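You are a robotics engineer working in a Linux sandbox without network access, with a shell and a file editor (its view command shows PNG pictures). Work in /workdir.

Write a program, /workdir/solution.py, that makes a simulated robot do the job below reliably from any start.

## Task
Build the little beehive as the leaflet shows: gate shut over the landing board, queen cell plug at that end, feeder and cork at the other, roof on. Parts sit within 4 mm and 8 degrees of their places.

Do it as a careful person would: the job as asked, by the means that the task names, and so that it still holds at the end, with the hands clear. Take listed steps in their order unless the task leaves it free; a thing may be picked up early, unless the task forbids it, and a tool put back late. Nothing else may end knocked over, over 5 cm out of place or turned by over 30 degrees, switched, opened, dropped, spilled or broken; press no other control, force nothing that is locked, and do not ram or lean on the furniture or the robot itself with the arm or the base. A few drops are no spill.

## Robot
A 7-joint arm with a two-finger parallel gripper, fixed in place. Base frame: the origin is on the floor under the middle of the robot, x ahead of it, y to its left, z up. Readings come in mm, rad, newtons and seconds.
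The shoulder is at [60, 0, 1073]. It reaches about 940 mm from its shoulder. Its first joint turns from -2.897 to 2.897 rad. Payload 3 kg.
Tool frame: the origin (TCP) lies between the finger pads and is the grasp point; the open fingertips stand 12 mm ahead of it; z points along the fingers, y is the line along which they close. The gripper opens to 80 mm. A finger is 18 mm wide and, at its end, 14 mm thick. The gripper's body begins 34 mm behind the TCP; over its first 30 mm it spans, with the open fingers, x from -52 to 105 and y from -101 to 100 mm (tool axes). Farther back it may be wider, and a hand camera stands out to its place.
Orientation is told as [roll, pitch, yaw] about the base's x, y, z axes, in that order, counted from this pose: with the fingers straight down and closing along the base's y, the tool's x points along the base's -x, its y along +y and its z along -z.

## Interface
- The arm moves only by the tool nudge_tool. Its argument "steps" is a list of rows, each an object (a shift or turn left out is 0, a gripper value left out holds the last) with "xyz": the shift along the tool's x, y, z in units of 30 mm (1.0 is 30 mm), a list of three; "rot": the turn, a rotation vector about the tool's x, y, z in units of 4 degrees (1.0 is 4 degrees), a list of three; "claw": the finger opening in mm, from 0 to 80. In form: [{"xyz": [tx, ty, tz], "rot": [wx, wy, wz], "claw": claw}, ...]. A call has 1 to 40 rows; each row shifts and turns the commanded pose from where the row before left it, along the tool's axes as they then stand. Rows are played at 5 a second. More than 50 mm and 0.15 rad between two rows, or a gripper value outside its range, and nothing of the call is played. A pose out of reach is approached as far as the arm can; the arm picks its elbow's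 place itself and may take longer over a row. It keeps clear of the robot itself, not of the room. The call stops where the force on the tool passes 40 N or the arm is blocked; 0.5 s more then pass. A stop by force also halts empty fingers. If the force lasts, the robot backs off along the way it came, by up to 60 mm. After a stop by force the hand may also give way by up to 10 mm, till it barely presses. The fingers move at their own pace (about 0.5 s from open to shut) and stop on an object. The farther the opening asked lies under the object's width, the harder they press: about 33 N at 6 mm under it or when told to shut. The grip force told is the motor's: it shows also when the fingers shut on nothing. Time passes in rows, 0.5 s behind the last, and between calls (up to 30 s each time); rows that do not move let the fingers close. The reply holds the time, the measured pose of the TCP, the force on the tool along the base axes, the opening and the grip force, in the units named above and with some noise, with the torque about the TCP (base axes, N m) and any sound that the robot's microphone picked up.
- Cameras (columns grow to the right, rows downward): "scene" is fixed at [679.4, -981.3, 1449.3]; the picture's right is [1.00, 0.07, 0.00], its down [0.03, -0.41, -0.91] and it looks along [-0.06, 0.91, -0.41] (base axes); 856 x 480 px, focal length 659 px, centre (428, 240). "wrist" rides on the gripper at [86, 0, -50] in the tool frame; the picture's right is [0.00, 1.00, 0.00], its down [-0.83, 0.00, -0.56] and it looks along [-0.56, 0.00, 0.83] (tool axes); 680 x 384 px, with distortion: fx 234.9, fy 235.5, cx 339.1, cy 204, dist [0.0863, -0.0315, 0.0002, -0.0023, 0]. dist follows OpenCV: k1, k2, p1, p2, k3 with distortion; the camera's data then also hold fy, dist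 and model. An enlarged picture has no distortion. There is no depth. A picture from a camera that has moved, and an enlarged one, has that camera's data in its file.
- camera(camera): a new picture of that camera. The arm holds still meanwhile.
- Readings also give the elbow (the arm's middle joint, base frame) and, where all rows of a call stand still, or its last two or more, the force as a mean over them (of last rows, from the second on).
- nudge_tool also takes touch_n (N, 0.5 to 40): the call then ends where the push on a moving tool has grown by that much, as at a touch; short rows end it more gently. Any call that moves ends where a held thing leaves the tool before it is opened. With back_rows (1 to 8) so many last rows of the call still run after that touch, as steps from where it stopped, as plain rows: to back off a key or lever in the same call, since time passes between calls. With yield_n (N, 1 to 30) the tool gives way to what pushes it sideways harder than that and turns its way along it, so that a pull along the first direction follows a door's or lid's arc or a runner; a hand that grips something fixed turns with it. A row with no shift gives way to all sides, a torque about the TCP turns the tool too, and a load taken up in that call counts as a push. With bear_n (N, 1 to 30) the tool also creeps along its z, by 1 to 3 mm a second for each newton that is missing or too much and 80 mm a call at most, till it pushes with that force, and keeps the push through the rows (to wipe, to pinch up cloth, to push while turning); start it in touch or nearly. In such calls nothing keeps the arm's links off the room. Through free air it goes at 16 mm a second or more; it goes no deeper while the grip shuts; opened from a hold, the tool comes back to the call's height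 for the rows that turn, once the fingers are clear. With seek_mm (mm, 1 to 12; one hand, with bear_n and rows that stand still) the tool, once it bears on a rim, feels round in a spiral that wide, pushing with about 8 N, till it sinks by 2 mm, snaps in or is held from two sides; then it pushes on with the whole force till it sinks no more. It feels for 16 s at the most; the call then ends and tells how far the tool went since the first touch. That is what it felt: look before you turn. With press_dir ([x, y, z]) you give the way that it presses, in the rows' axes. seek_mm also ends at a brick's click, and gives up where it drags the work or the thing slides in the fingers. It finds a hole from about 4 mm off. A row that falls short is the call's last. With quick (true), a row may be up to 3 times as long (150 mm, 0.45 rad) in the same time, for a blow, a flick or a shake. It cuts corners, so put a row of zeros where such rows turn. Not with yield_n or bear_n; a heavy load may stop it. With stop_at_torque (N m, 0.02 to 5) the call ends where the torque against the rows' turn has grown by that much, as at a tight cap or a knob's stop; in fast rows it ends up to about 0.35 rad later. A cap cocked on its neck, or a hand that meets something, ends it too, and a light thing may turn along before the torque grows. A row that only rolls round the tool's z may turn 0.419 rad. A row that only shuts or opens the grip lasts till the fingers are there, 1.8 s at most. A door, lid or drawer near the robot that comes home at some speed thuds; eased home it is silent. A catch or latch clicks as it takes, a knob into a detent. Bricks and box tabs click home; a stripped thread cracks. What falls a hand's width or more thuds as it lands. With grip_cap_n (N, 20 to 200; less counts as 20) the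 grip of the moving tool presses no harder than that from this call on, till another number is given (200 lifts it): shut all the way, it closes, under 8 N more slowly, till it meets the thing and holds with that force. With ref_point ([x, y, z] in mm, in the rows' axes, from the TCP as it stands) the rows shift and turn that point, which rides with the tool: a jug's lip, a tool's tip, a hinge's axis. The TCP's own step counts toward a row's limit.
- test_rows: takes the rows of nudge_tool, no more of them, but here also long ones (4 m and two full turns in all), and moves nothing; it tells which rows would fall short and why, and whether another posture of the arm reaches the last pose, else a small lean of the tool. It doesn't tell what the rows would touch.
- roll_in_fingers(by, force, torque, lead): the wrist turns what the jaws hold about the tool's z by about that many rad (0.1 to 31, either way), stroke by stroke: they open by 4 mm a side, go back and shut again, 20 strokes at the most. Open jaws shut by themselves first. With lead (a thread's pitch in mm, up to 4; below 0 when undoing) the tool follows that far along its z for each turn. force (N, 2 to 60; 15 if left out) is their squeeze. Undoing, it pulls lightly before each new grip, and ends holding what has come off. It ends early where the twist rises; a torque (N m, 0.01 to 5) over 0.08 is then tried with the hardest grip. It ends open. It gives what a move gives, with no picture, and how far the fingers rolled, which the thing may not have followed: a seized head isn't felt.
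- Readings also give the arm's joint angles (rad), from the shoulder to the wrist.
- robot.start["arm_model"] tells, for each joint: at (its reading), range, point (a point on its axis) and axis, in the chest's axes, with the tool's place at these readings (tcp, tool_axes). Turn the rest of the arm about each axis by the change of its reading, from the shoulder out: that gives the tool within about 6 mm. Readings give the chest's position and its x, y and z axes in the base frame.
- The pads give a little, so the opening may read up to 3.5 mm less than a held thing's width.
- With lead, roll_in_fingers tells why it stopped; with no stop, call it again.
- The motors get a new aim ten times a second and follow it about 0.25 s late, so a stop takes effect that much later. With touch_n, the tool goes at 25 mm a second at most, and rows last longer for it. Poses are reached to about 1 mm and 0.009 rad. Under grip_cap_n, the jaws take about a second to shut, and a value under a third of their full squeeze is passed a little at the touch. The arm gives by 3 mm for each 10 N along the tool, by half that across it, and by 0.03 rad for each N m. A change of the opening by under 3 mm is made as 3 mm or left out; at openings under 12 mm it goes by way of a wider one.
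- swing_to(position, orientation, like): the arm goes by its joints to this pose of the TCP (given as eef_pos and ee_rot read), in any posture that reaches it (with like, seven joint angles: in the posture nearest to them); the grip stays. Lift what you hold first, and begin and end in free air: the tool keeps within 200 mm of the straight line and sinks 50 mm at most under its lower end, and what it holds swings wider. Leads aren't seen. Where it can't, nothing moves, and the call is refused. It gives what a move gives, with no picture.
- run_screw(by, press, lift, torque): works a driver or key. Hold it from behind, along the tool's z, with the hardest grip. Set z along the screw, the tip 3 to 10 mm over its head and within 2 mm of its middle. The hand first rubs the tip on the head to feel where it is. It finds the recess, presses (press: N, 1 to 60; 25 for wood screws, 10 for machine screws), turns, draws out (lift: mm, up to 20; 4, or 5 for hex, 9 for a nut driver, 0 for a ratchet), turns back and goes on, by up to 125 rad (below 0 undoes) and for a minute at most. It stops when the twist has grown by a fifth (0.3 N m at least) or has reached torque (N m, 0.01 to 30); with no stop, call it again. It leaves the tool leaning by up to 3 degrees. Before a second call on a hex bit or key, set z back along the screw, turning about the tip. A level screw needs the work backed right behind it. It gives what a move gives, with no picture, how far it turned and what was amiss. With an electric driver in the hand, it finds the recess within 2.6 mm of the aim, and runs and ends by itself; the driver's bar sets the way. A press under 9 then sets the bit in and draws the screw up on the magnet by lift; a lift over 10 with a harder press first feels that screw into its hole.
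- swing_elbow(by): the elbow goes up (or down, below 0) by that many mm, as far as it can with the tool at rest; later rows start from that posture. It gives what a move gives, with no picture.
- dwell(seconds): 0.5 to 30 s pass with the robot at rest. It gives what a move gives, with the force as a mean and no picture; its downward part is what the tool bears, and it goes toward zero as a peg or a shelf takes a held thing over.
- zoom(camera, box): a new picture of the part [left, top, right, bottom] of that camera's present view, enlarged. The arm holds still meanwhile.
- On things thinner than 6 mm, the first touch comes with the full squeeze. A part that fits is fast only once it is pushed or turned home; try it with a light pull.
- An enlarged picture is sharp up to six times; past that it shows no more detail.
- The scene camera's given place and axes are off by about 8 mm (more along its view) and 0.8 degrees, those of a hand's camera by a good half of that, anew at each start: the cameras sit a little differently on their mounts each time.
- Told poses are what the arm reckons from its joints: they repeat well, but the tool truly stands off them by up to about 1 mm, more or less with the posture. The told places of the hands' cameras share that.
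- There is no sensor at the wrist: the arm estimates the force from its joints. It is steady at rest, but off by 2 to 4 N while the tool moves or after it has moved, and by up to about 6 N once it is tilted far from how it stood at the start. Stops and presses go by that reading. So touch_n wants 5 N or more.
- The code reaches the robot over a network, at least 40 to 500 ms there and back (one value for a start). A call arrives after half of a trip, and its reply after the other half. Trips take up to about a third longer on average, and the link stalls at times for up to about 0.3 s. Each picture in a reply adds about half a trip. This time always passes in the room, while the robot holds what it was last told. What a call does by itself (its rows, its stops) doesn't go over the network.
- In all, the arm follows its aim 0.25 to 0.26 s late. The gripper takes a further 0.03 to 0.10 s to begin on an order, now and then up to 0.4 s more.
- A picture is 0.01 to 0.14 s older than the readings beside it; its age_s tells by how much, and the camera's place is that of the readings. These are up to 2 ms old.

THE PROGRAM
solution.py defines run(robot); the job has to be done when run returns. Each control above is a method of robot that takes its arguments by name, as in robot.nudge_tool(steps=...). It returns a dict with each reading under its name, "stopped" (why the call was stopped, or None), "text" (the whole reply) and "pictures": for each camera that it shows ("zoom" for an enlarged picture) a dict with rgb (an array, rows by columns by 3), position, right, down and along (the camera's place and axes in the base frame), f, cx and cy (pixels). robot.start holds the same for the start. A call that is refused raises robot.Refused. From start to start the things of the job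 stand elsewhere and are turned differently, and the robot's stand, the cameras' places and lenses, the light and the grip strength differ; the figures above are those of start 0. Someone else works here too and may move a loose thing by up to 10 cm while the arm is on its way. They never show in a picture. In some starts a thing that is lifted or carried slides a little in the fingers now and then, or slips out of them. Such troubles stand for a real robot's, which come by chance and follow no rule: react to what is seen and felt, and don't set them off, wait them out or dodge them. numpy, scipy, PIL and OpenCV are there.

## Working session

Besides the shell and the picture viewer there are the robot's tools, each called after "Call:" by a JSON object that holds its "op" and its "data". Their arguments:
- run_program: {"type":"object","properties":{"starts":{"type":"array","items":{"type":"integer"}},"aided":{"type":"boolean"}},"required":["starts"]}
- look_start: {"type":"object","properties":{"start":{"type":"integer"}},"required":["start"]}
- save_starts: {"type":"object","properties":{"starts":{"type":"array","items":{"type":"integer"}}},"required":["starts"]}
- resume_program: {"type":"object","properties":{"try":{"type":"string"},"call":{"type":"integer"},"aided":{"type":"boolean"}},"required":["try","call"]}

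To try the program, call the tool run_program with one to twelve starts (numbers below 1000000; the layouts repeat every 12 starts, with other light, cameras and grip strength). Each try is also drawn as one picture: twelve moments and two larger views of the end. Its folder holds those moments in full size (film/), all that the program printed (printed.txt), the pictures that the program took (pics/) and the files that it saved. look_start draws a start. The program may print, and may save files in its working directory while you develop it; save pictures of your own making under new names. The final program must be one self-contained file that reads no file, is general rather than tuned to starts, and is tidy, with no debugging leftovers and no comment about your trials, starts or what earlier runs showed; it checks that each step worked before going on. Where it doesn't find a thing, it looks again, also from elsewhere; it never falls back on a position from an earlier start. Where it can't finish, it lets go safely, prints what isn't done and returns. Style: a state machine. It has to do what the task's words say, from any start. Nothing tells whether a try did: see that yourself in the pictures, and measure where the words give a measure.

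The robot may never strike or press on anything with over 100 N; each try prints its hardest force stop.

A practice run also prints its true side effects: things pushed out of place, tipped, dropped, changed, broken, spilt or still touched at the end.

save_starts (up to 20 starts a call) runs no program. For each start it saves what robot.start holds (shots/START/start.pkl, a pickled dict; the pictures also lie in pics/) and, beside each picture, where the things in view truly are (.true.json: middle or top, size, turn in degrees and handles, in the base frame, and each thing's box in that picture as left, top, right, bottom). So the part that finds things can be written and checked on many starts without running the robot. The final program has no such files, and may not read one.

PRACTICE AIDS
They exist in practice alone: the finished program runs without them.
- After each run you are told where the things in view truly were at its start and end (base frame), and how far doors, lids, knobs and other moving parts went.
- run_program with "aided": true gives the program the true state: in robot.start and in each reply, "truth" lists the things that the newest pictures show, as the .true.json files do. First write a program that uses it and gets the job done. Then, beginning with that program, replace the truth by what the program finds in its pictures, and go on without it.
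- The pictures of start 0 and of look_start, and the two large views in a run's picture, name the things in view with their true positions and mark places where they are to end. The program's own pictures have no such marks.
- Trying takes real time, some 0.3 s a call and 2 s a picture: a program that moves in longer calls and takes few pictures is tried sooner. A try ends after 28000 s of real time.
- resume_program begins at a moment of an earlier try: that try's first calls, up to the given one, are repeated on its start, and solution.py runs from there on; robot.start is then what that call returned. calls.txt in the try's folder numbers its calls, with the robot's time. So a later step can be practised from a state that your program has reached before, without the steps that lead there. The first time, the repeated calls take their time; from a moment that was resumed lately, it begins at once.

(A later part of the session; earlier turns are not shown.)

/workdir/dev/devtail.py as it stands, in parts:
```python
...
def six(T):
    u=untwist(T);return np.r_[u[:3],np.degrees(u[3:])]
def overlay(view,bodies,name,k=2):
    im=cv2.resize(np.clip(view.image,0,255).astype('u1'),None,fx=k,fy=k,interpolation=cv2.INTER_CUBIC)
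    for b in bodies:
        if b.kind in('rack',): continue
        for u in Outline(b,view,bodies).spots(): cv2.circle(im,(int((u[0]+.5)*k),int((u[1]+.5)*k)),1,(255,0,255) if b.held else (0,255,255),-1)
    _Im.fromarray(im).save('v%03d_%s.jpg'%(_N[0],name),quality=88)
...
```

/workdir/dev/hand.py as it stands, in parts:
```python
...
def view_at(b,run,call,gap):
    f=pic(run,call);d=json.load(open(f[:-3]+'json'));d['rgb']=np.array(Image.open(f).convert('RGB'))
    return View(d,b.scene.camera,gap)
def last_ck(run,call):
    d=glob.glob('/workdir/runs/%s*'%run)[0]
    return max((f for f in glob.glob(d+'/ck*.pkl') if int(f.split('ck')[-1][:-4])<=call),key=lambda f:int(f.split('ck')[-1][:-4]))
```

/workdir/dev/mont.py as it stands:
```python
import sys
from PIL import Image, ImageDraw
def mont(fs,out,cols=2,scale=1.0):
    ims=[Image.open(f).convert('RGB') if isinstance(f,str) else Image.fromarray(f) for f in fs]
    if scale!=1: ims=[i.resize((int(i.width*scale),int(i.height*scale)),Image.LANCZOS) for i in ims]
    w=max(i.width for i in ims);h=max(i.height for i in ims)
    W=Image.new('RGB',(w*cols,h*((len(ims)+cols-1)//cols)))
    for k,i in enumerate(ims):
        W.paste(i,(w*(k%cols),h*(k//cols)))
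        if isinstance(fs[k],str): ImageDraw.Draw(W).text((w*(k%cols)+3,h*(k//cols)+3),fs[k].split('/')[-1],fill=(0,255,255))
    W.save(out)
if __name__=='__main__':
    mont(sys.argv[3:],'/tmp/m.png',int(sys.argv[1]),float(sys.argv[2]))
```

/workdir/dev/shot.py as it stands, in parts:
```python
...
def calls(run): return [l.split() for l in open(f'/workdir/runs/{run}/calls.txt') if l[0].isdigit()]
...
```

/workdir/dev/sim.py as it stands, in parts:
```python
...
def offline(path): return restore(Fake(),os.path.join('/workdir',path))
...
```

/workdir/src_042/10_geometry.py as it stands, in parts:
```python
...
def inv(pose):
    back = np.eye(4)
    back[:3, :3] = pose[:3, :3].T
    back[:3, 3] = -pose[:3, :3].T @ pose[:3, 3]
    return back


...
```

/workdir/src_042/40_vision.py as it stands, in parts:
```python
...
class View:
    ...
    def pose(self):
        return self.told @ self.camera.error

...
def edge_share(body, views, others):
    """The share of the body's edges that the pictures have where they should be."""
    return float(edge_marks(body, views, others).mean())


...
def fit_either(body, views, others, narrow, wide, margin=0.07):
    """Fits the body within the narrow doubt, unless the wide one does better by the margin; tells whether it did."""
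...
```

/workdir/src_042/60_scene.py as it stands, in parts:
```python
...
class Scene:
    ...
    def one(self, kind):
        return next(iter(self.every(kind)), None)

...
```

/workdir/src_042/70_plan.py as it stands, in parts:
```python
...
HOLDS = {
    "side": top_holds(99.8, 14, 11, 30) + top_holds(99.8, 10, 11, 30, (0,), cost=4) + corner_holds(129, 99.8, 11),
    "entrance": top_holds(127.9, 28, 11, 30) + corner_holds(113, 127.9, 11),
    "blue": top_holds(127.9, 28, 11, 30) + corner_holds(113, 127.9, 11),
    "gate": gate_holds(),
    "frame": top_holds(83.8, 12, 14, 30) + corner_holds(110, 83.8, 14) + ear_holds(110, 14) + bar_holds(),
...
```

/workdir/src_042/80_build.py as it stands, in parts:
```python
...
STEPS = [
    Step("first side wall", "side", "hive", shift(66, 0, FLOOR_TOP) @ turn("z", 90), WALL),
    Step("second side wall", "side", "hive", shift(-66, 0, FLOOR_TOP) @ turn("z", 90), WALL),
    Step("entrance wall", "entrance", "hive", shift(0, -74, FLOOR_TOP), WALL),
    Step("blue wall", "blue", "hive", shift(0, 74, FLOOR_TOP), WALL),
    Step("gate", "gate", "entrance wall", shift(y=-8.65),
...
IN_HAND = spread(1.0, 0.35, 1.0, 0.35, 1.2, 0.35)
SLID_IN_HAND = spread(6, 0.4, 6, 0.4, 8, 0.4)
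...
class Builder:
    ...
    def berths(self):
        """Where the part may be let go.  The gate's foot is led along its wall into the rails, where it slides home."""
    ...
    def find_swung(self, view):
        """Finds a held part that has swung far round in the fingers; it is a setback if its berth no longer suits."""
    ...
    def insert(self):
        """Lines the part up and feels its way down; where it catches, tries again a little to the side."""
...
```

```bash
cd /workdir; cat src/70_plan.py
```

```text
# ---------------------------------------------------------------- grips and places


@dataclasses.dataclass(eq=False)
class Hold:
    """A way to grip a part: the tool's pose in the part's frame, before and after the fingers shut."""
    pose: np.ndarray
    width: float
    opening: float
    cost: float = 0.0
    approach: np.ndarray = None

    def __post_init__(self):
        if self.approach is None:
            self.approach = self.pose


def pinches(point, width, opening, yaws=(0, 180), tilt=0, cost=0.0):
    """Grips from above that close along y, or along x for a yaw of 90; the hand leans by the tilt."""
    lean = turn("z", yaws[0]) @ turn("y", tilt) @ turn("z", -yaws[0])
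    return [Hold(shift(*point) @ lean @ turn("z", yaw) @ DOWN, width, opening, cost) for yaw in yaws]


def lowest_corner(tilt):
    """How far the fingers' lowest corner lies from the TCP when the hand leans: towards the lean, and down."""
    sin, cos = np.sin(np.radians(abs(tilt))), np.cos(np.radians(tilt))
    return 9 * cos - FINGERTIP * sin, FINGERTIP * cos + 9 * sin


def top_holds(top, depth, width, opening, tilts=(0, -15, 15, -30, 30), offsets=(0,), cost=0.0):
    """Grips on the top edge of an upright part, whose lowest corner is the depth below it."""
    holds = []
    for tilt, offset in itertools.product(tilts, offsets):
        point = offset, 0, top - depth + lowest_corner(tilt)[1]
        holds += pinches(point, width, opening, tilt=tilt, cost=cost + abs(tilt) / 8 + abs(offset) / 12)
    return holds


def tipping_holds():
    """Grips for a feeder beyond upright reach: the far finger tips it into the leaning hand."""
    holds = []
    for hold, side, (tip, lean) in itertools.product(top_holds(83.8, 22, 20, 80, (0, -15, 15), (0, -30, 30)), SIGNS,
                                                     ((8, 10), (13, 18), (14, 23), (14, 28))):
        tipped = shift(y=9.7 * side) @ turn("x", -tip * side) @ shift(y=-9.7 * side) @ shift(*hold.pose[:3, 3])
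        approach = tipped @ turn("x", (tip - lean) * side) @ shift(*-hold.pose[:3, 3]) @ hold.pose
        holds.append(Hold(hold.pose, 20, 80, hold.cost + 4 + lean / 4, approach))
    return holds


def corner_holds(length, height, width):
    """Grips on the faces at a plate's corners, by which it is turned a quarter round in its own plane."""
    holds = []
    for side, end, tilt in itertools.product(SIGNS, SIGNS, (30, 45, 60)):
        point = side * (length / 2 - 9), 0, height / 2 + end * (height / 2 - 9)
        holds += pinches(point, width, width + 16, tilt=side * (90 - end * tilt), cost=8)
    return holds


def ear_holds(length, width):
    """Grips across an ear of a part that lies on its face, by which it is moved or stood on its other end."""
    holds = []
    for side, face, lean in itertools.product(SIGNS, SIGNS, (4, 18, 30, 45, 58)):
        ahead, depth = lowest_corner(lean)
        point = side * (length / 2 + 2 + 18 * np.cos(np.radians(lean)) - ahead), 0, depth + 1.8 - width / 2
        holds += [Hold(shift(z=80) @ turn("x", 90 * face) @ hold.pose, 8, 22, 8)
                  for hold in pinches(point, 8, 22, tilt=side * lean)]
    return holds


def bar_holds():
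    """Grips across the side bar of a frame that lies or leans, by which it is stood upright."""
    holds = []
    for side, face, lean in itertools.product(SIGNS, SIGNS, (30, 45, 58)):
        holds += pinches((52 * side, face * (2.7 + lowest_corner(lean)[1]), 60), 6, 20, ACROSS, face * (90 - lean), 10)
    return holds


def gate_holds():
    """Grips on the knob; across the top, clear of the wall behind the rails; and others for moving it aside."""
    holds = pinches((0, -7.5, 93.5), 20, 36, cost=6)
    for tilt, point in ((0, (-13.2, 88)), (9, (-13.2, 89)), (-15, (-13.5, 88)), (-30, (-15, 87)), (-45, (-19.5, 79)),
                        (-55, (-19.5, 79))):
        holds += pinches((0, *point), 16, 34, ACROSS, tilt, abs(tilt) / 15)
    for tilt in (32, 39, 46, 51):
        ahead, depth = lowest_corner(tilt)
        holds += pinches((0, -3 - ahead, 83 - 5.5 / np.tan(np.radians(tilt)) + depth), 36, 52, ACROSS, tilt)
    for along, lean in itertools.product((68, 45, 20), (-30, -15, 0, 15, 30, 45)):
        lift = max(2, (1.8 + lowest_corner(lean)[1] - apply(STANCES["gate"], [0, 0, along])[2]) / STANCES["gate"][2, 1])
        holds += pinches((0, lift, along), 36, 52, ACROSS, 77.5 + lean, 1 + lift / 5)
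    holds += pinches((0, 3, 10), 36, 52, ACROSS, 100)
    for (yaws, width), lean in itertools.product(((ACROSS, 16), ((0, 180), 20)), (0, -15, 15, -30, 30)):
        knob_up = pinches((0, 0, 4.3 + lowest_corner(lean)[1]), width, width + 16, yaws, lean, 8)
        holds += [Hold(shift(z=78) @ turn("x", 90) @ hold.pose, width, width + 16, 8) for hold in knob_up]
    return holds


ACROSS, ALL_ROUND = (90, 270), tuple(range(0, 360, 30))


def peg_holds(width):
    """Grips on a peg's head: from above as it stands; aslant as it lies, to stand it up; or just to move it aside."""
    holds = pinches((0, 0, 15), width, width + 14, ALL_ROUND)
    for tilt in (41, 47, 53):
        stem_hidden, stem_in_view = pinches((0, 6.8, 14), width, width + 14, ACROSS, tilt)
        holds += [stem_in_view, dataclasses.replace(stem_hidden, cost=2)]
    holds += [Hold(turn("z", yaw) @ hold.pose, width, width + 14, hold.cost + 4)
              for hold in top_holds(14, 11.5, width, width, (20, 35)) for yaw in ALL_ROUND]
    holds += pinches((0, 2, -2), width, width + 14, ACROSS, 135, 8)
    for skew, lean in itertools.product((0, -14, 14, -28, 28), (0, 20, 40)):
        ahead, depth = lowest_corner(lean)
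        lying = turn("x", -90) @ shift(y=-7) @ turn("z", skew)
        holds += [Hold(lying @ hold.pose, width + abs(skew) / 12, width + 16, 3 + abs(skew) / 7 + lean / 20)
                  for hold in pinches((0, -ahead if lean else 0, depth - 8), width, width, ACROSS, lean)]
    return holds


def odd_holds(part, table):
    """Yields grips that close level on any spot of a part, however it lies, where friction will hold it."""
    shape, random = part.shape, np.random.default_rng(0)
    points = apply(part.pose, np.vstack([shape.skin, shape.points, shape.points]))
    normals = np.vstack([shape.normals, shape.first, shape.second]) @ part.pose[:3, :3].T
    for yaw, lean in itertools.product(np.arange(0, 360, 7.5), (0, -15, 15, -30, 30, -45, 45)):
        for x, y, z in apply(part.pose, random.permutation(shape.points)[:30]):
            height = max(z + 7, table + lowest_corner(lean)[1] + 1.5)
            tool = shift(x, y, height) @ turn("z", yaw) @ turn("y", lean) @ DOWN
            local = apply(inv(tool), points)
            between = ((local > (-9, -62, -6)) & (local < (9, 62, FINGERTIP - 2))).all(1)
            if not between.any():
                continue
            local, facing = local[between], normals[between] @ tool[:3, 1]
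            low, high = local[:, 1].min(), local[:, 1].max()
            left = local[(local[:, 1] < low + 1) & (facing < -0.8)]
            right = local[(local[:, 1] > high - 1) & (facing > 0.8)]
            if 4 < high - low < 62 and min(len(left), len(right)) > 1:
                skew = np.linalg.norm((left[:, None] - right)[..., ::2], axis=2).min() / (high - low)
                lever = np.linalg.norm((part.middle - tool[:3, 3])[:2])
                shallow = max(left[:, 2].min(), right[:, 2].min(), 3) - 3
                if skew < 0.7:
                    yield Hold(inv(part.pose) @ tool @ shift(y=(low + high) / 2), high - low, high - low + 12,
                               6 * skew + lever / 15 + shallow)


HOLDS = {
    "side": top_holds(99.8, 14, 11, 30) + top_holds(99.8, 10, 11, 30, (0,), cost=4) + corner_holds(129, 99.8, 11),
    "entrance": top_holds(127.9, 28, 11, 30) + corner_holds(113, 127.9, 11),
    "blue": top_holds(127.9, 28, 11, 30) + corner_holds(113, 127.9, 11),
    "gate": gate_holds(),
    "frame": top_holds(83.8, 12, 14, 30) + corner_holds(110, 83.8, 14) + ear_holds(110, 14) + bar_holds(),
    "feeder": (top_holds(83.8, 13, 20, 40, offsets=(0, -25, 25)) + tipping_holds()
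               + corner_holds(99.4, 83.8, 20) + ear_holds(99.4, 19.4)),
    "cover": top_holds(15.8, 10.8, 57, 67, (0, -15, 15), (0, -25, 25, -45, 45)),
    "plug": peg_holds(20) + [Hold(turn("x", -90) @ hold.pose, 42, 56, 8) for hold in pinches((0, 7, 4.5), 42, 56)],
    "cork": peg_holds(21),
    "roof": top_holds(52, 20.5, 16, 40, (0, -12, 12)),
}
POST_HOLDS = [hold for a in SIGNS for b in SIGNS for hold in pinches((74 * a, 74.2 * b, POST_TOP - 4), 30, 44)]
GATE_SHELVES = [("cover", (0, 0, 16), (80, 100)), *[("roof", (0, 54 * a, 28), (65, 90, 115)) for a in SIGNS],
                *[("roof", (64 * a, 0, 28), (0,)) for a in SIGNS]]
PLATE_SHELVES = [("wall rack", (0, y, 18), range(0, 180, 30)) for y in (35, 105, 180)]
PRESS_SPOTS = [(0, 0, 0)] + [(31 * a, 0, 21 * b) for a in SIGNS for b in SIGNS]
SYMMETRY = {"entrance": (0,), "gate": (0,), "plug": ALL_ROUND, "cork": ALL_ROUND}


@dataclasses.dataclass(eq=False)
class Berth:
    """Where a part is let go: a pose on its anchor, or in the room if there is none.

    The part is lined up by sight at each of the stops, which are heights over that pose, to within the
    tolerance.  It then goes down until it rests, or is let go there in the air if it is to drop.
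    Above the last stop it may come in at a slant along its y axis.  Where it catches, it is tried
    again at the offsets of the search.  Once it is let go, it settles by the sway.
    """
    anchor: Body
    place: np.ndarray
    stops: tuple
    tolerance: tuple = (0.45, 0.45)
    drop: bool = False
    opening: float = 10.0
    room: float = 1.5
    force: float = 6.0
    seated: float = 4.5
    slant: float = 0.0
    search: tuple = ()
    sway: np.ndarray = dataclasses.field(default_factory=shift)
    price: float = 0.0

    @property
    def pose(self):
        return self.anchor.pose @ self.place if self.anchor else self.place

    def over(self, height):
        return raised(self.pose, height) @ shift(y=self.slant * max(0, height - self.stops[-1]))

    def turns(self, yaws):
        return [dataclasses.replace(self, place=self.place @ turn("z", yaw), slant=self.slant * np.cos(np.radians(yaw)))
                for yaw in yaws]


def standoff(tool, distance=70):
    """A pose on the hand's way down to the tool pose."""
    return shift(*distance * unit(UP - tool[:3, 2])) @ tool


def draggable(body):
    """Whether the body lies so that fingertips pressed on its top can draw it over the table."""
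    if body.kind in ("roof", "cover"):
        return body.pose[2, 2] > 0.9
    return body.kind in HOLDS and abs(body.pose[2, 1]) > 0.9


class Planner:
    """Chooses grips that suit both where a part is and where it is to go."""

    def __init__(self, scene):
        self.scene, self.arm = scene, scene.arm
        self.uneven, self.mishaps = [], collections.Counter()

    def strain(self, tool):
        """How awkward the pose is for the arm; infinite if it is out of reach."""
        if tool[2, 2] > -0.4:
            return np.inf
        spare, cramp, roll = self.arm.leeway(tool)
        if spare < 4 or cramp < 0 or roll < 4:
            return np.inf
        return 12 / spare + 15 / (cramp + 4) + 15 / roll + (angle_between(tool[:3, 2], -UP) / 45) ** 2

    def pick_cost(self, part, pose, hold):
        tool = pose @ hold.approach
        cost = self.strain(tool) + hold.cost + 2 * self.mishaps[hold]
        if cost == np.inf or self.strain(standoff(tool)) == np.inf:
            return np.inf
        hand = hand_shape(round(hold.opening))
        if apply(tool, hand.points)[:, 2].min() < self.scene.table + 0.8:
            return np.inf
        room = 25
        for distance in (0, 15, 40, 70):
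            room = self.scene.room_for(hand, standoff(tool, distance), [part], room)
            if room < 2 or separation(hand, standoff(tool, distance), part.shape, pose, 2) < 1:
                return np.inf
        return cost + 8 / room if self.scene.room_for_forearm(tool, [part]) > 5 else np.inf

    def place_cost(self, part, berth, hold):
        tool = berth.pose @ hold.pose
        cost = self.strain(tool) + self.strain(raised(tool, berth.stops[0]))
        if cost == np.inf:
            return np.inf
        hand = hand_shape(round(hold.width + berth.opening))
        if apply(tool, hand.points)[:, 2].min() < self.scene.table + 0.8:
            return np.inf
        room = self.scene.room_for(hand, tool, [part])
        if room < berth.room or self.scene.room_for_forearm(tool, [part]) < 5:
            return np.inf
        return cost + 8 / max(room, 3) + berth.price

    def playable(self, pick, place):
        """Whether the robot itself agrees that it can make the moves."""
        way = [self.arm.aim]
        for tool in (pick, place):
            high = self.arm.within_reach(raised(tool, 120), 6)
            way += self.arm.arc(way[-1], high) + [tool, high]
        return self.arm.can_follow(way[1:])

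    def even(self, place):
        """Whether no part has failed to come to rest near the place."""
        return all(apart(place, spot)[0] > 90 for spot in self.uneven)

    def stages(self, part):
        """Free places where the part can be set down to be gripped anew: in a slot, on a flat thing or on the table."""
        scene, pose = self.scene, self.arm.aim @ part.pose if part.held else part.pose
        if part.kind == "gate" and pose[2, 1] < -0.5:
            for slot in filter(self.even, itertools.chain(*map(gate_slots, scene.every("wall rack")))):
                place = slot @ shift(y=-2.8) @ laid("gate", "x", -17)
                yield Berth(None, place, (30,), (3, 2), force=5, seated=9, sway=inv(place) @ slot @ GATE_IN_SLOT,
                            search=tuple(shift(y=y) for y in (4, -4, 8, -8)))
        stances, shelves = [STANCES[part.kind]], GATE_SHELVES if part.kind == "gate" else []
        if part.kind in ON_END and pose[2, 2] < 0.9:
            shelves = PLATE_SHELVES
            stances += [laid(part.kind, "y", ON_END[part.kind] * side) for side in SIGNS]
        foot_up = part.kind == "gate" and (pose[2, 1] < -0.5 or pose[2, 1] > 0.5 and pose[2, 2] < 0.1)
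        if foot_up or part.kind in ON_END and abs(pose[2, 1]) > 0.5:
            stances += [laid(part.kind, "x", 90 * np.sign(pose[2, 1]))]
        stances = [shift(*-apply(stance, part.shape.middle)[:2]) @ stance for stance in stances]
        places = [body.pose @ shift(*spot) @ turn("z", yaw + 180 * half) for kind, spot, yaws in shelves
                  for body in scene.every(kind) for yaw in yaws for half in (0, 1)]
        places += [shift(*spot) @ turn("z", yaw) for spot in scene.free_spots(pose[:3, 3], 26, 52) for yaw in ALL_ROUND]
        for place, stance in itertools.product(places, stances):
            usable = self.even(place) and self.arm.polar(place)[1] < 790
            if usable and scene.room_for(part.shape, raised(place @ stance, 10), [part], 9) > 7:
                on_knob = part.kind == "gate" and stance[2, 1] > 0.999
                yield Berth(None, place @ stance, (25,), tolerance=(1.5, 1.5), opening=14, room=1.2, force=5,
                            sway=GATE_OFF_KNOB if on_knob else shift())

    def direct(self, part, picks, berths):
        """The ways from the picks straight to the berths, the best first."""
        ways = [(cost + self.place_cost(part, berth, hold), hold, berth) for hold, cost in picks for berth in berths]
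        return sorted((way for way in ways if way[0] < np.inf), key=lambda way: way[0])

    def staged(self, part, picks, berths, depth=3):
        """The ways from the picks to stages from where the berths, or else such stages, can be served."""
        onward = {}
        steady = [(hold, 0) for hold in HOLDS[part.kind] if hold.approach is hold.pose]
        for cost, hold, _ in self.direct(part, steady, berths):
            onward.setdefault(hold, cost)
        ways, useful = [], {}
        for stage in self.stages(part) if picks else ():
            costs = [cost + self.pick_cost(part, stage.pose @ stage.sway, hold) for hold, cost in onward.items()]
            stage.price = min(costs, default=np.inf)
            if stage.price < np.inf:
                useful.setdefault(tuple(stage.pose[2, :3].round(1)), []).append(stage)
                ways += self.direct(part, picks[:12], [stage])[:1]
            if len(ways) >= 12:
                break
        if useful and not ways and depth > 1:
            best = [stage for alike in useful.values() for stage in sorted(alike, key=lambda stage: stage.price)[:12]]
            return self.staged(part, picks, best, depth - 1)
        return sorted(ways, key=lambda way: way[0])

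    def picks(self, part, holds):
        """The holds by which the part can be taken as it lies, each with its cost, the best first."""
        picks = [(hold, self.pick_cost(part, part.pose, hold)) for hold in holds]
        return sorted((pick for pick in picks if pick[1] < np.inf), key=lambda pick: pick[1])

    def first_playable(self, part, ways):
        return next(((hold, berth) for _, hold, berth in ways[:6]
                     if self.playable(part.pose @ hold.approach, berth.pose @ hold.pose)), None)

    def route(self, part, berths):
        """The grip and the berth or stage for the part's next move, or None."""
        picks = self.picks(part, HOLDS[part.kind])
        steady = [(hold, cost) for hold, cost in picks if hold.approach is hold.pose]
        way = self.first_playable(part, self.direct(part, steady, berths))
        if way or not picks or part.kind == "roof":
            return way
        return self.first_playable(part, self.staged(part, picks, berths))

    def rescue(self, part):
        """Any grip that lifts an awkwardly lying part out, and bare table to drop it on in a handier way; or None."""
        scene, usual, choices = self.scene, STANCES[part.kind], []
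        picks = self.picks(part, odd_holds(part, scene.table))
        for (hold, cost), lean in itertools.product(picks, (0, -25, 25, -45, 45)):
            tilted = turn("y", lean) @ DOWN @ inv(hold.pose)
            amiss = np.linalg.norm((tilted - usual)[2, 2 if part.kind in PEGS else 0:3])
            foot = apply(tilted, part.shape.points)[:, 2].min()
            fall = max(0, foot + 2 - apply(turn("y", lean) @ DOWN, hand_shape(80).points)[:, 2].min())
            if fall < 15:
                tilted = shift(*-apply(tilted, part.shape.middle)[:2], fall - foot) @ tilted
                choices.append((cost + 12 * amiss + abs(lean) / 30 + fall / 5, hold, tilted))
        spots = [spot for spot in scene.free_spots(scene.middle, 30, 120)
                 if 500 < np.hypot(*(spot - self.arm.shoulder)[:2]) < 750
                 and np.linalg.norm((spot - part.middle)[:2]) > 50]
        for cost, hold, tilted in sorted(choices, key=lambda choice: choice[0])[:40]:
            places = [shift(*spot) @ turn("z", yaw) @ tilted for spot in spots[:8] for yaw in ALL_ROUND]
            rooms = [scene.room_for(part.shape, place, [part], 40) for place in places]
            berths = [Berth(None, place, (30,), (3, 3), drop=True, force=5, seated=20, price=-room / 4)
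                      for place, room in zip(places, rooms) if room > 8 and self.even(place)]
            way = self.first_playable(part, self.direct(part, [(hold, cost)], berths)[:2])
            if way:
                return way
        return None

    def way_out(self, tool):
        """The level shift, mostly none, that takes the gripped part out from under things before it is lifted."""
        def room(offset):
            steps = [offset / 2 + 2 * UP] + [offset + height * UP for height in (2, 8, 16, 25, 35)]
            return min(self.scene.room_for(shape, pose, limit=0) for step in steps
                       for shape, pose in self.scene.carried(shift(*step) @ tool))

        offsets = [np.zeros(3)] + [length * turn("z", yaw)[:3, 0] for length in (15, 30) for yaw in range(0, 360, 30)]
        if room(offsets[0]) > -2.5:
            return offsets[0]
        return max(offsets, key=lambda offset: room(offset) - np.linalg.norm(offset) / 15)

    def refuge(self, part, width, home):
        """Where the held part can be set down as it is now gripped: where it came from or on a stage; else None."""
        hold = Hold(inv(part.pose), width, width)
        return next((berth for berth in itertools.chain([home], self.stages(part))
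                     if self.even(berth.pose) and self.place_cost(part, berth, hold) < np.inf), None)

    def room_to_slide(self, part, offset):
        """The room round the part if it is shifted so; none if that is away from the robot or off the kit's area."""
        scene, middle = self.scene, part.middle + offset
        farthest = max(np.hypot(*(part.middle - self.arm.shoulder)[:2]) + 6, 760)
        if np.hypot(*(middle - self.arm.shoulder)[:2]) > farthest:
            return -np.inf
        if scene.depth_in_kit(middle) < min(scene.depth_in_kit(part.middle) - 1, -30):
            return -np.inf
        return scene.room_for(part.shape, shift(*offset) @ part.pose, [part, *part.riders], 8)

    def slides(self, part, berths, step=10.0):
        """First strokes of free ways over the table to where the part can be gripped, the best first; a peg rolls."""
        axes, holds = step * levelled(part.pose)[:3, :2], HOLDS[part.kind]
        room = functools.lru_cache(None)(lambda cell: self.room_to_slide(part, axes @ cell))
        if part.kind in ("roof", "cover"):
            holds = {hold for _, hold, _ in self.direct(part, [(hold, 0) for hold in holds], berths)}

        def first_stroke(path):
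            least = min(map(room, path)) - 1
            return axes @ next(cell for cell in path[::-1] if cell == path[1] or all(
                room(tuple(spot)) > least for spot in np.linspace((0, 0), cell, 12)))

        queue, seen, found = [(0.0, [(0, 0)])], set(), []
        while queue and queue[0][0] < min([450] + [25 * total for total, _ in found]):
            length, path = heapq.heappop(queue)
            if path[-1] in seen:
                continue
            seen.add(path[-1])
            cost = min([self.pick_cost(part, shift(*axes @ path[-1]) @ part.pose, hold) for hold in holds] + [np.inf])
            if cost < np.inf and length:
                found.append((cost + length / 25, path))
            for move in itertools.product((-1, 0, 1), (0,) if part.kind in PEGS else (-1, 0, 1)):
                cell = path[-1][0] + move[0], path[-1][1] + move[1]
                if cell not in seen and room(cell) > min(room((0, 0)), 0) - 1:
                    heapq.heappush(queue, (length + step * np.hypot(*move) + 3 * (8 - room(cell)), path + [cell]))
        return [first_stroke(path) for _, path in sorted(found)[:6]]

    def dragging(self, part, stroke, off_middle):
        """The part, where the shut fingertips are to press on its top and how far to draw it from there; or None."""
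        upward = part.shape.normals @ part.pose[2, :3]
        upward = upward > upward.max() - 0.05
        levels = np.round((part.shape.skin * part.shape.normals).sum(1), 1)
        level = max(set(levels[upward]), key=lambda value: (levels[upward] == value).sum() + value)
        spots = apply(part.pose, part.shape.skin[upward & (levels == level)])
        middle = spots.mean(0) + part.pose[:3, :3] @ off_middle
        inward = unit((self.arm.shoulder - part.middle) * (1, 1, 0))
        if part.kind in PEGS:
            middle = apply(part.pose, 7 * UP) + 10 * UP - 6 * unit(stroke)
        spans = ((spots - middle) @ inward).max(), ((spots - middle) @ unit(stroke)).max()
        leans = [(lean, 0) for lean in range(0, 50, 5)] + list(itertools.product((8, 15, 28), range(30, 360, 30)))
        corners = np.array([(9 * a, 14.4 * b, FINGERTIP) for a in SIGNS for b in SIGNS])
        options = []
        for ahead in spans[0] - np.array([50, 30, 18, 8, 2]) if part.kind == "roof" else (0,):
            point = middle + ahead * inward
            way = unit(stroke) * min(np.linalg.norm(stroke) * 1.15, max(16 if ahead else 32, 1.6 * (spans[1] - ahead)))
            for (lean, side), roll in itertools.product(leans, range(-90, 181, 15)):
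                tool = turn("z", heading(-inward) + side) @ turn("y", -lean) @ turn("z", roll - side) @ DOWN
                tips = apply(tool, corners)
                edge = tips[tips[:, 2] < (np.sort(tips[:, 2])[1] + 0.1 if part.kind in PEGS else tips[:, 2].min() + 1)]
                if part.kind in PEGS and np.ptp(edge @ unit(stroke)) < 20:
                    continue
                tool = shift(*point - (*edge.mean(0)[:2], edge[:, 2].min())) @ tool
                strain = max(self.strain(tool), self.strain(shift(*way) @ tool), self.strain(standoff(tool, 40)))
                cost = strain + abs(roll) / 400 + lean / 15 + ahead / 40 + 30 / np.linalg.norm(way)
                options.append((cost, tool, way))
        for cost, tool, way in sorted(options, key=lambda option: option[0]):
            if cost == np.inf:
                break
            poses = tool, shift(*way) @ tool, standoff(tool, 40)
            clear = part.kind in PEGS or separation(hand_shape(0), raised(tool, 10), part.shape, part.pose, 6) > 5
            if clear and all(self.scene.room_for(hand_shape(0), pose, [part], 5) > 4 for pose in poses):
                return part, tool, way
        return None

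    def pulls(self, part, berths):
        """Yields bodies to drag, each with a stroke: the part, to move or topple it, then neighbours in the way."""
        scene = self.scene
        if draggable(part):
            yield from ((part, stroke) for stroke in self.slides(part, berths))
        elif part.kind == "gate" and abs(part.pose[2, 0]) > 0.4:
            strokes = [30 * side * unit(part.pose[:3, 1] * (1, 1, 0)) for side in (-1, 1)]
            yield from ((part, stroke)
                        for stroke in strokes if min(self.room_to_slide(part, stroke * k) for k in (0.4, 0.8)) > 0)
        neighbours = [body for body in scene.besides(part, *scene.one("hive").riders)
                      if draggable(body) and separation(part.shape, part.pose, body.shape, body.pose, 60) < 60]
        for body in sorted(neighbours, key=lambda body: -body.shape.radius):
            scene.bodies.remove(body)
            helps = self.route(part, berths) or (draggable(part) and self.slides(part, berths))
            scene.bodies.append(body)
            if not helps:
                continue
            strokes = [length * turn("z", yaw)[:3, 0] for length in (55, 30) for yaw in range(0, 360, 20)]
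            least = min(self.room_to_slide(body, np.zeros(3)), 3) - 1
            gains = [(separation(part.shape, part.pose, body.shape, shift(*stroke) @ body.pose, 120), k)
                     for k, stroke in enumerate(strokes)
                     if all(self.room_to_slide(body, stroke * share) > least for share in (0.25, 0.5, 0.75, 1))]
            now = separation(part.shape, part.pose, body.shape, body.pose, 120)
            yield from ((body, strokes[k]) for gap, k in sorted(gains, reverse=True)[:4] if gap > now + 8)

    def pull(self, part, berths):
        """The first of those drags that the hand can make, or None."""
        drags = (self.dragging(body, stroke, spot) for body, stroke in self.pulls(part, berths)
                 for spot in (PRESS_SPOTS if body.kind in ("frame", "feeder") else PRESS_SPOTS[:1]))
        return next(filter(None, drags), None)

    def servable(self, part, berths):
        """Whether the hand, with a usual grip on the part, can get to one of the berths."""
        return any(self.place_cost(part, berth, hold) < np.inf for hold in HOLDS[part.kind] if hold.cost < 4
                   for berth in berths)

    def haul(self, suits):
        """A grip on a post of the hive and the shortest free stroke after which the hive stands as suits; or None."""
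        hive = self.scene.one("hive")
        start, least = hive.pose, min(self.room_to_slide(hive, np.zeros(3)), 3) - 1
        best_place = self.arm.from_polar([self.scene.bearing, 600, self.scene.table, 0, 0, 0])[:3, 3]

        def suits_after(stroke):
            hive.put(shift(*stroke) @ start)
            verdict = suits()
            hive.put(start)
            return verdict

        for length in (25, 35, 45, 60, 80, 100):
            strokes = [length * turn("z", yaw)[:3, 0] for yaw in range(0, 360, 15)]
            for stroke in sorted(strokes, key=lambda stroke: np.linalg.norm(start[:3, 3] + stroke - best_place)):
                if all(self.room_to_slide(hive, stroke * share) > least for share in (0.25, 0.5, 0.75, 1)):
                    if suits_after(stroke) and suits_after(stroke - 12 * unit(stroke)):
                        for hold, _ in self.picks(hive, POST_HOLDS):
                            if self.strain(shift(*stroke) @ start @ hold.pose) < np.inf:
                                return hold, stroke
        return None
```

```bash
cd /workdir; cat dev/hand.py; cat dev/pic.py; ls runs/042_start170 | head -30; ls runs/042_start170 | wc -l; grep -n -E "^ *(669|670|673|674|675|676|677) " runs/042_start170/calls.txt | cut -c1-160; grep -n "FOUND\b" src/*.py | head
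```

```text
exec(open('/workdir/dev/sim.py').read())
import json
from PIL import Image
from pic import pic
def view_at(b,run,call,gap):
    f=pic(run,call);d=json.load(open(f[:-3]+'json'));d['rgb']=np.array(Image.open(f).convert('RGB'))
    return View(d,b.scene.camera,gap)
def last_ck(run,call):
    d=glob.glob('/workdir/runs/%s*'%run)[0]
    return max((f for f in glob.glob(d+'/ck*.pkl') if int(f.split('ck')[-1][:-4])<=call),key=lambda f:int(f.split('ck')[-1][:-4]))
import sys,glob
def pic(run,call):
    d=glob.glob('/workdir/runs/%s*'%run)[0]
    z=[int(l.split()[0]) for l in open(d+'/calls.txt') if 'zoom' in l]
    return sorted(glob.glob(d+'/pics/*_zoom.png'),key=lambda f:int(f.split('/')[-1].split('_')[0]))[z.index(call)]
if __name__=='__main__': print(*[pic(sys.argv[1],int(c)) for c in sys.argv[2:]])
calls.txt
ck131.pkl
ck158.pkl
ck216.pkl
ck259.pkl
ck293.pkl
ck329.pkl
ck42.pkl
ck509.pkl
ck554.pkl
ck592.pkl
ck655.pkl
ck68.pkl
ck859.pkl
ck883.pkl
ck96.pkl
film
film.png
log.txt
pics
printed.txt
solution.py
v047_sight_side.jpg
v057_line_side.jpg
v059_line_side.jpg
v068_check0_side.jpg
v068_check1_side.jpg
v073_sight_side.jpg
v083_line_side.jpg
v085_line_side.jpg
174
669:669 1256.8 s nudge_tool
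670:670 1257.1 s zoom
673:673 1263.9 s nudge_tool
674:674 1265.0 s nudge_tool
675:675 1265.2 s zoom
676:676 1266.8 s nudge_tool
677:677 1267.0 s zoom
src/60_scene.py:6:CERTAIN, FOUND, STILL_THERE = 0.78, 0.6, 0.35
src/60_scene.py:287:        if merit < FOUND:
src/60_scene.py:317:                    if merit > FOUND:
src/60_scene.py:378:            self.bodies += [body for merit, body in found if merit > FOUND]
src/80_build.py:213:        if merit < (FOUND - 0.12 if body.kind in PEGS and len(views) == 1 else FOUND):
src/80_build.py:312:        part, hold, found = self.part, self.hold, [(FOUND, self.part.pose)]
```

```bash
cd /workdir; python3 dev/mont.py 4 0.55 $(python3 dev/pic.py 042_start170 670 675 685 693); cat dev/sim.py | head -40
```

```text
# dev: offline planner harness:  exec(open('dev/sim.py').read()); b=offline('runs/x/ck150.pkl')
import sys,glob,os,pickle,time; sys.path.insert(0,'/workdir/dev')
from mont import mont
os.chdir('/tmp')
for _f in sorted(glob.glob('/workdir/src/*.py'))+['/workdir/dev/devtail.py']: exec(compile(open(_f).read(),_f,'exec'))
DEV={}
def log(*a): print(*a)
class Fake:
    class Refused(Exception): pass
    def __init__(s):
        s.start=pickle.load(open('/workdir/shots/0/start.pkl','rb'))
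    def dwell(s,**k): return {k:v for k,v in s.start.items() if k not in('pictures',)}
    def test_rows(s,**k): return {}
def offline(path): return restore(Fake(),os.path.join('/workdir',path))
def why(b,part,berths):
    P=b.planner
    for h in HOLDS[part.kind]:
        tool=part.pose@h.approach;hand=hand_shape(round(h.opening))
        print(six(h.approach).round(),'pick %.1f'%P.pick_cost(part,part.pose,h),'strain %.1f'%P.strain(tool),'low %.1f'%(apply(tool,hand.points)[:,2].min()-b.scene.table),'room %.1f'%b.scene.room_for(hand,tool,[part]),
          'self %.1f'%min(separation(hand,standoff(tool,d),part.shape,part.pose,9) for d in (0,15,40)),'place',np.round([P.place_cost(part,x,h) for x in berths[:4]],1),b.arm.polar(tool).round(1))
def topview(b,extra=(),k=0.9,size=(760,900)):
    R=turn('z',-heading(b.hive.middle-b.arm.shoulder));im=np.full((size[0],size[1],3),255,'u1')
    def px(p): q=apply(R,np.atleast_2d(p)-b.arm.shoulder);return np.c_[size[1]/2-q[:,1]*k,size[0]-(q[:,0]-280)*k].astype(np.int32)
    for shape,pose,col,name in [(x.shape,x.pose,(0,0,0) if x.kind!='rack' else (180,180,180),x.kind) for x in b.scene.bodies]+list(extra):
        for so in shape.solids:
            c=apply(pose,[(x,y,z) for x,y in so.outline for z in(so.bottom,so.top)]);cv2.polylines(im,[cv2.convexHull(px(c))],True,col,1)
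    cv2.polylines(im,[px(np.c_[b.scene.ground[:,0],np.zeros(len(b.scene.ground))])],True,(0,200,0),1)
    return im
```

View /tmp/m.png

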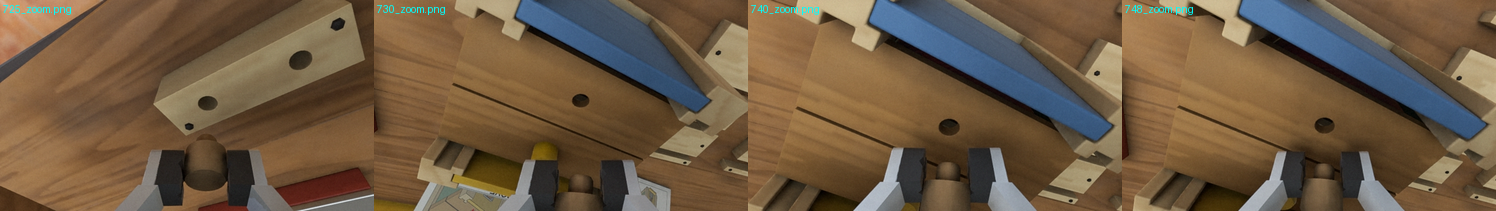

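```bash
cd /workdir; cat > dev/t_peg.py <<'E'
import sys; sys.path.insert(0,'/workdir/dev'); exec(open('/workdir/dev/hand.py').read())
def trial(run,calls,kind,holdsix,gap):
    b=offline(last_ck(run,calls[0])); part=b.scene.one(kind)
    b.step=[s for s in STEPS if s.kind==kind][0]; b.part=part
    b.hold=min(HOLDS[kind],key=lambda h:abs(six(h.approach)-holdsix).sum()); part.held=True
    b.berth=b.berths()[0]
    for c in calls:
        v=view_at(b,run,c,gap); part.pose=b.grip=inv(b.hold.pose); b.hand_views=[]
        fit_either(part,[v],b.scene.bodies,IN_HAND,SLID_IN_HAND); s0=edge_share(part,[v],b.scene.bodies)
        t=time.time()
        try: b.find_swung(v)
        except Setback as e: print('  setback',e)
        print(c,round(s0,2),round(edge_share(part,[v],b.scene.bodies),2),six(part.pose@b.hold.pose).round(1),round(time.time()-t,1))
        overlay(v,b.scene.bodies,'peg%d'%c)
trial('042_start170',[670,675,677,685,693],'cork',[0,0,15,-90,155.88,0],19.6)
E
python3 dev/t_peg.py; ls /tmp/*peg*; grep -n -B12 -A8 "in hand 0.21" runs/041_start154/log.txt | cut -c1-200
```

```text
  SWUNG 0.84 [-0.58 -0.68  0.66 -0.48  0.54 -0.52]
670 0.83 0.84 [-0.6 -0.7  0.7 -0.5  0.5 -0.5] 1.0
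  SWUNG 0.6 [  5.91   0.72   4.5   -0.14 -10.82  -0.21]
675 0.23 0.23 [  5.9   0.7   4.5  -0.1 -10.8  -0.2] 1.0
  SWUNG 0.6 [ 2.55 -0.06  1.21 -0.28  2.15 -0.3 ]
677 0.19 0.19 [ 2.6 -0.1  1.2 -0.3  2.2 -0.3] 1.0
  SWUNG 0.6 [-5.72 -0.02  6.49 -0.52  3.64  0.34]
685 0.23 0.23 [-5.7 -0.   6.5 -0.5  3.6  0.3] 1.1
  SWUNG 0.6 [-3.39 -0.19  5.12 -0.08  3.98  0.05]
693 0.27 0.27 [-3.4 -0.2  5.1 -0.1  4.   0. ] 1.1
/tmp/v000_peg670.jpg
/tmp/v000_peg675.jpg
/tmp/v000_peg677.jpg
/tmp/v000_peg685.jpg
/tmp/v000_peg693.jpg
457-[507 1370s]   sight plug 0.8 [ 0.19 -0.28  0.4  -0.36  0.16  0.09]
458-[507 1370s] STATE plan queen cell plug
459-[508 1433s]   RESCUE 21.649399108048783
460-[508 1433s]   route hold [ -1.61   6.02  -0.21  58.98  79.85 -76.96] tool polar [  8.72 601.44 755.93   0.24  -0.11  66.28] berth None [ 15.88 700.56 756.74   0.     0.   104.12]
461-[508 1433s] STATE grasp queen cell plug
462-[510 1435s]   elbow [-0.18  0.52  0.29  2.1   0.25  0.46 -1.46] [  3. -41.  -3.]
463-[511 1436s]   elbow [-0.17  0.52  0.28  2.1   0.25  0.46 -1.46] [  3. -41.  -3.]
464-[512 1436s]   sight plug 0.86 [-0.44  0.25 -1.16  0.37 -0.02 -0.16]
465-[515 1439s]   gap 18.9 squeeze 34.8
466-[517 1441s]   in hand 0.31 [-1.85  0.16  1.15  0.13 -1.99 -1.  ]
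467-[517 1441s] STATE carry queen cell plug
468-[518 1443s] STATE insert queen cell plug
469:[520 1445s]   in hand 0.21 [-0.5   0.31 -0.74 -0.05 -2.36  0.07]
470-[520 1445s]   line 30 miss [0.68 1.83] [ 0.46  1.21  0.48 -2.22 -0.41  0.5 ]
471-[521 1447s]   stop: stopped in row 8: the held thing left the tool; the commanded pose is now the measured one [-1.6 -3.4  0.8]
472-[521 1447s]   off [ 15.86 700.5  756.02  -0.    -0.   103.93] [  0.17  -3.82 -16.27   0.71  -0.06  -0.01] [ 97.  58. 105.] [ 0.13  0.89  0.17  1.53 -0.19  0.72 -1.71]
473-[521 1447s] SETBACK  the queen cell plug slipped out of the fingers
474-[521 1447s] STATE recover queen cell plug
475-[540 1524s]   elbow [-0.12  0.69  0.45  1.69 -0.52  0.66 -2.65] [ 18. -65. -11.]
476-[541 1524s]   elbow [ 0.02  0.66  0.29  1.7  -0.36  0.62 -2.74] [ 12. -42.  -4.]
477-[542 1555s]   refind plug [739. 194. 750.] (np.float64(0.75), array([739., 194., 750.]), array([0.  , 1.  , 0.01]))
```

```bash
cd /workdir; python3 dev/mont.py 2 1.0 /tmp/v000_peg670.jpg /tmp/v000_peg675.jpg /tmp/v000_peg685.jpg /tmp/v000_peg693.jpg; grep -n "def shoot" -A28 src/60_scene.py
```

```text
175:    def shoot(self, *bodies, margin=15):
176-        """A picture of the bodies and the margin round them."""
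177-        corners = np.array(list(itertools.product(SIGNS, repeat=3)))
178-        return self.camera.shoot(np.vstack([
179-            apply(self.arm.aim @ body.pose if body.held else body.pose,
180-                  body.shape.middle + corners * (body.shape.high - body.shape.middle + margin)) for body in bodies]))
181-
182-    def views_of(self, body, rolls, distance, margin=15, lean=16):
183-        """Pictures of the body from several sides."""
184-        views = []
185-        self.arm.fingers(80)
186-        for roll in rolls or self.best_sides(body, distance, lean):
187-            pose = self.viewpoint(body.middle, roll, distance, lean)
188-            if pose is not None:
189-                self.travel(pose)
190-                views.append(self.shoot(body, margin=margin))
191-        if not views:
192-            raise Setback(f"there is no room to look at the {body.kind}")
193-        return views
194-
195-    def sweep(self, stations=NEAR_RING + FAR_RING, turned=0):
196-        """Pictures of the whole table."""
197-        views = []
198-        self.arm.fingers(80)
199-        for bearing, radius, height, lean in stations:
200-            pose = self.arm.from_polar([self.bearing + bearing + turned, radius, self.table + height, 0, lean, 0])
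201-            high = self.lifted(self.arm.aim, 300)
202-            self.arm.go(high, *self.arm.arc(high, pose), speed=240, rest=1)
203-            self.arm.raise_elbow()
```

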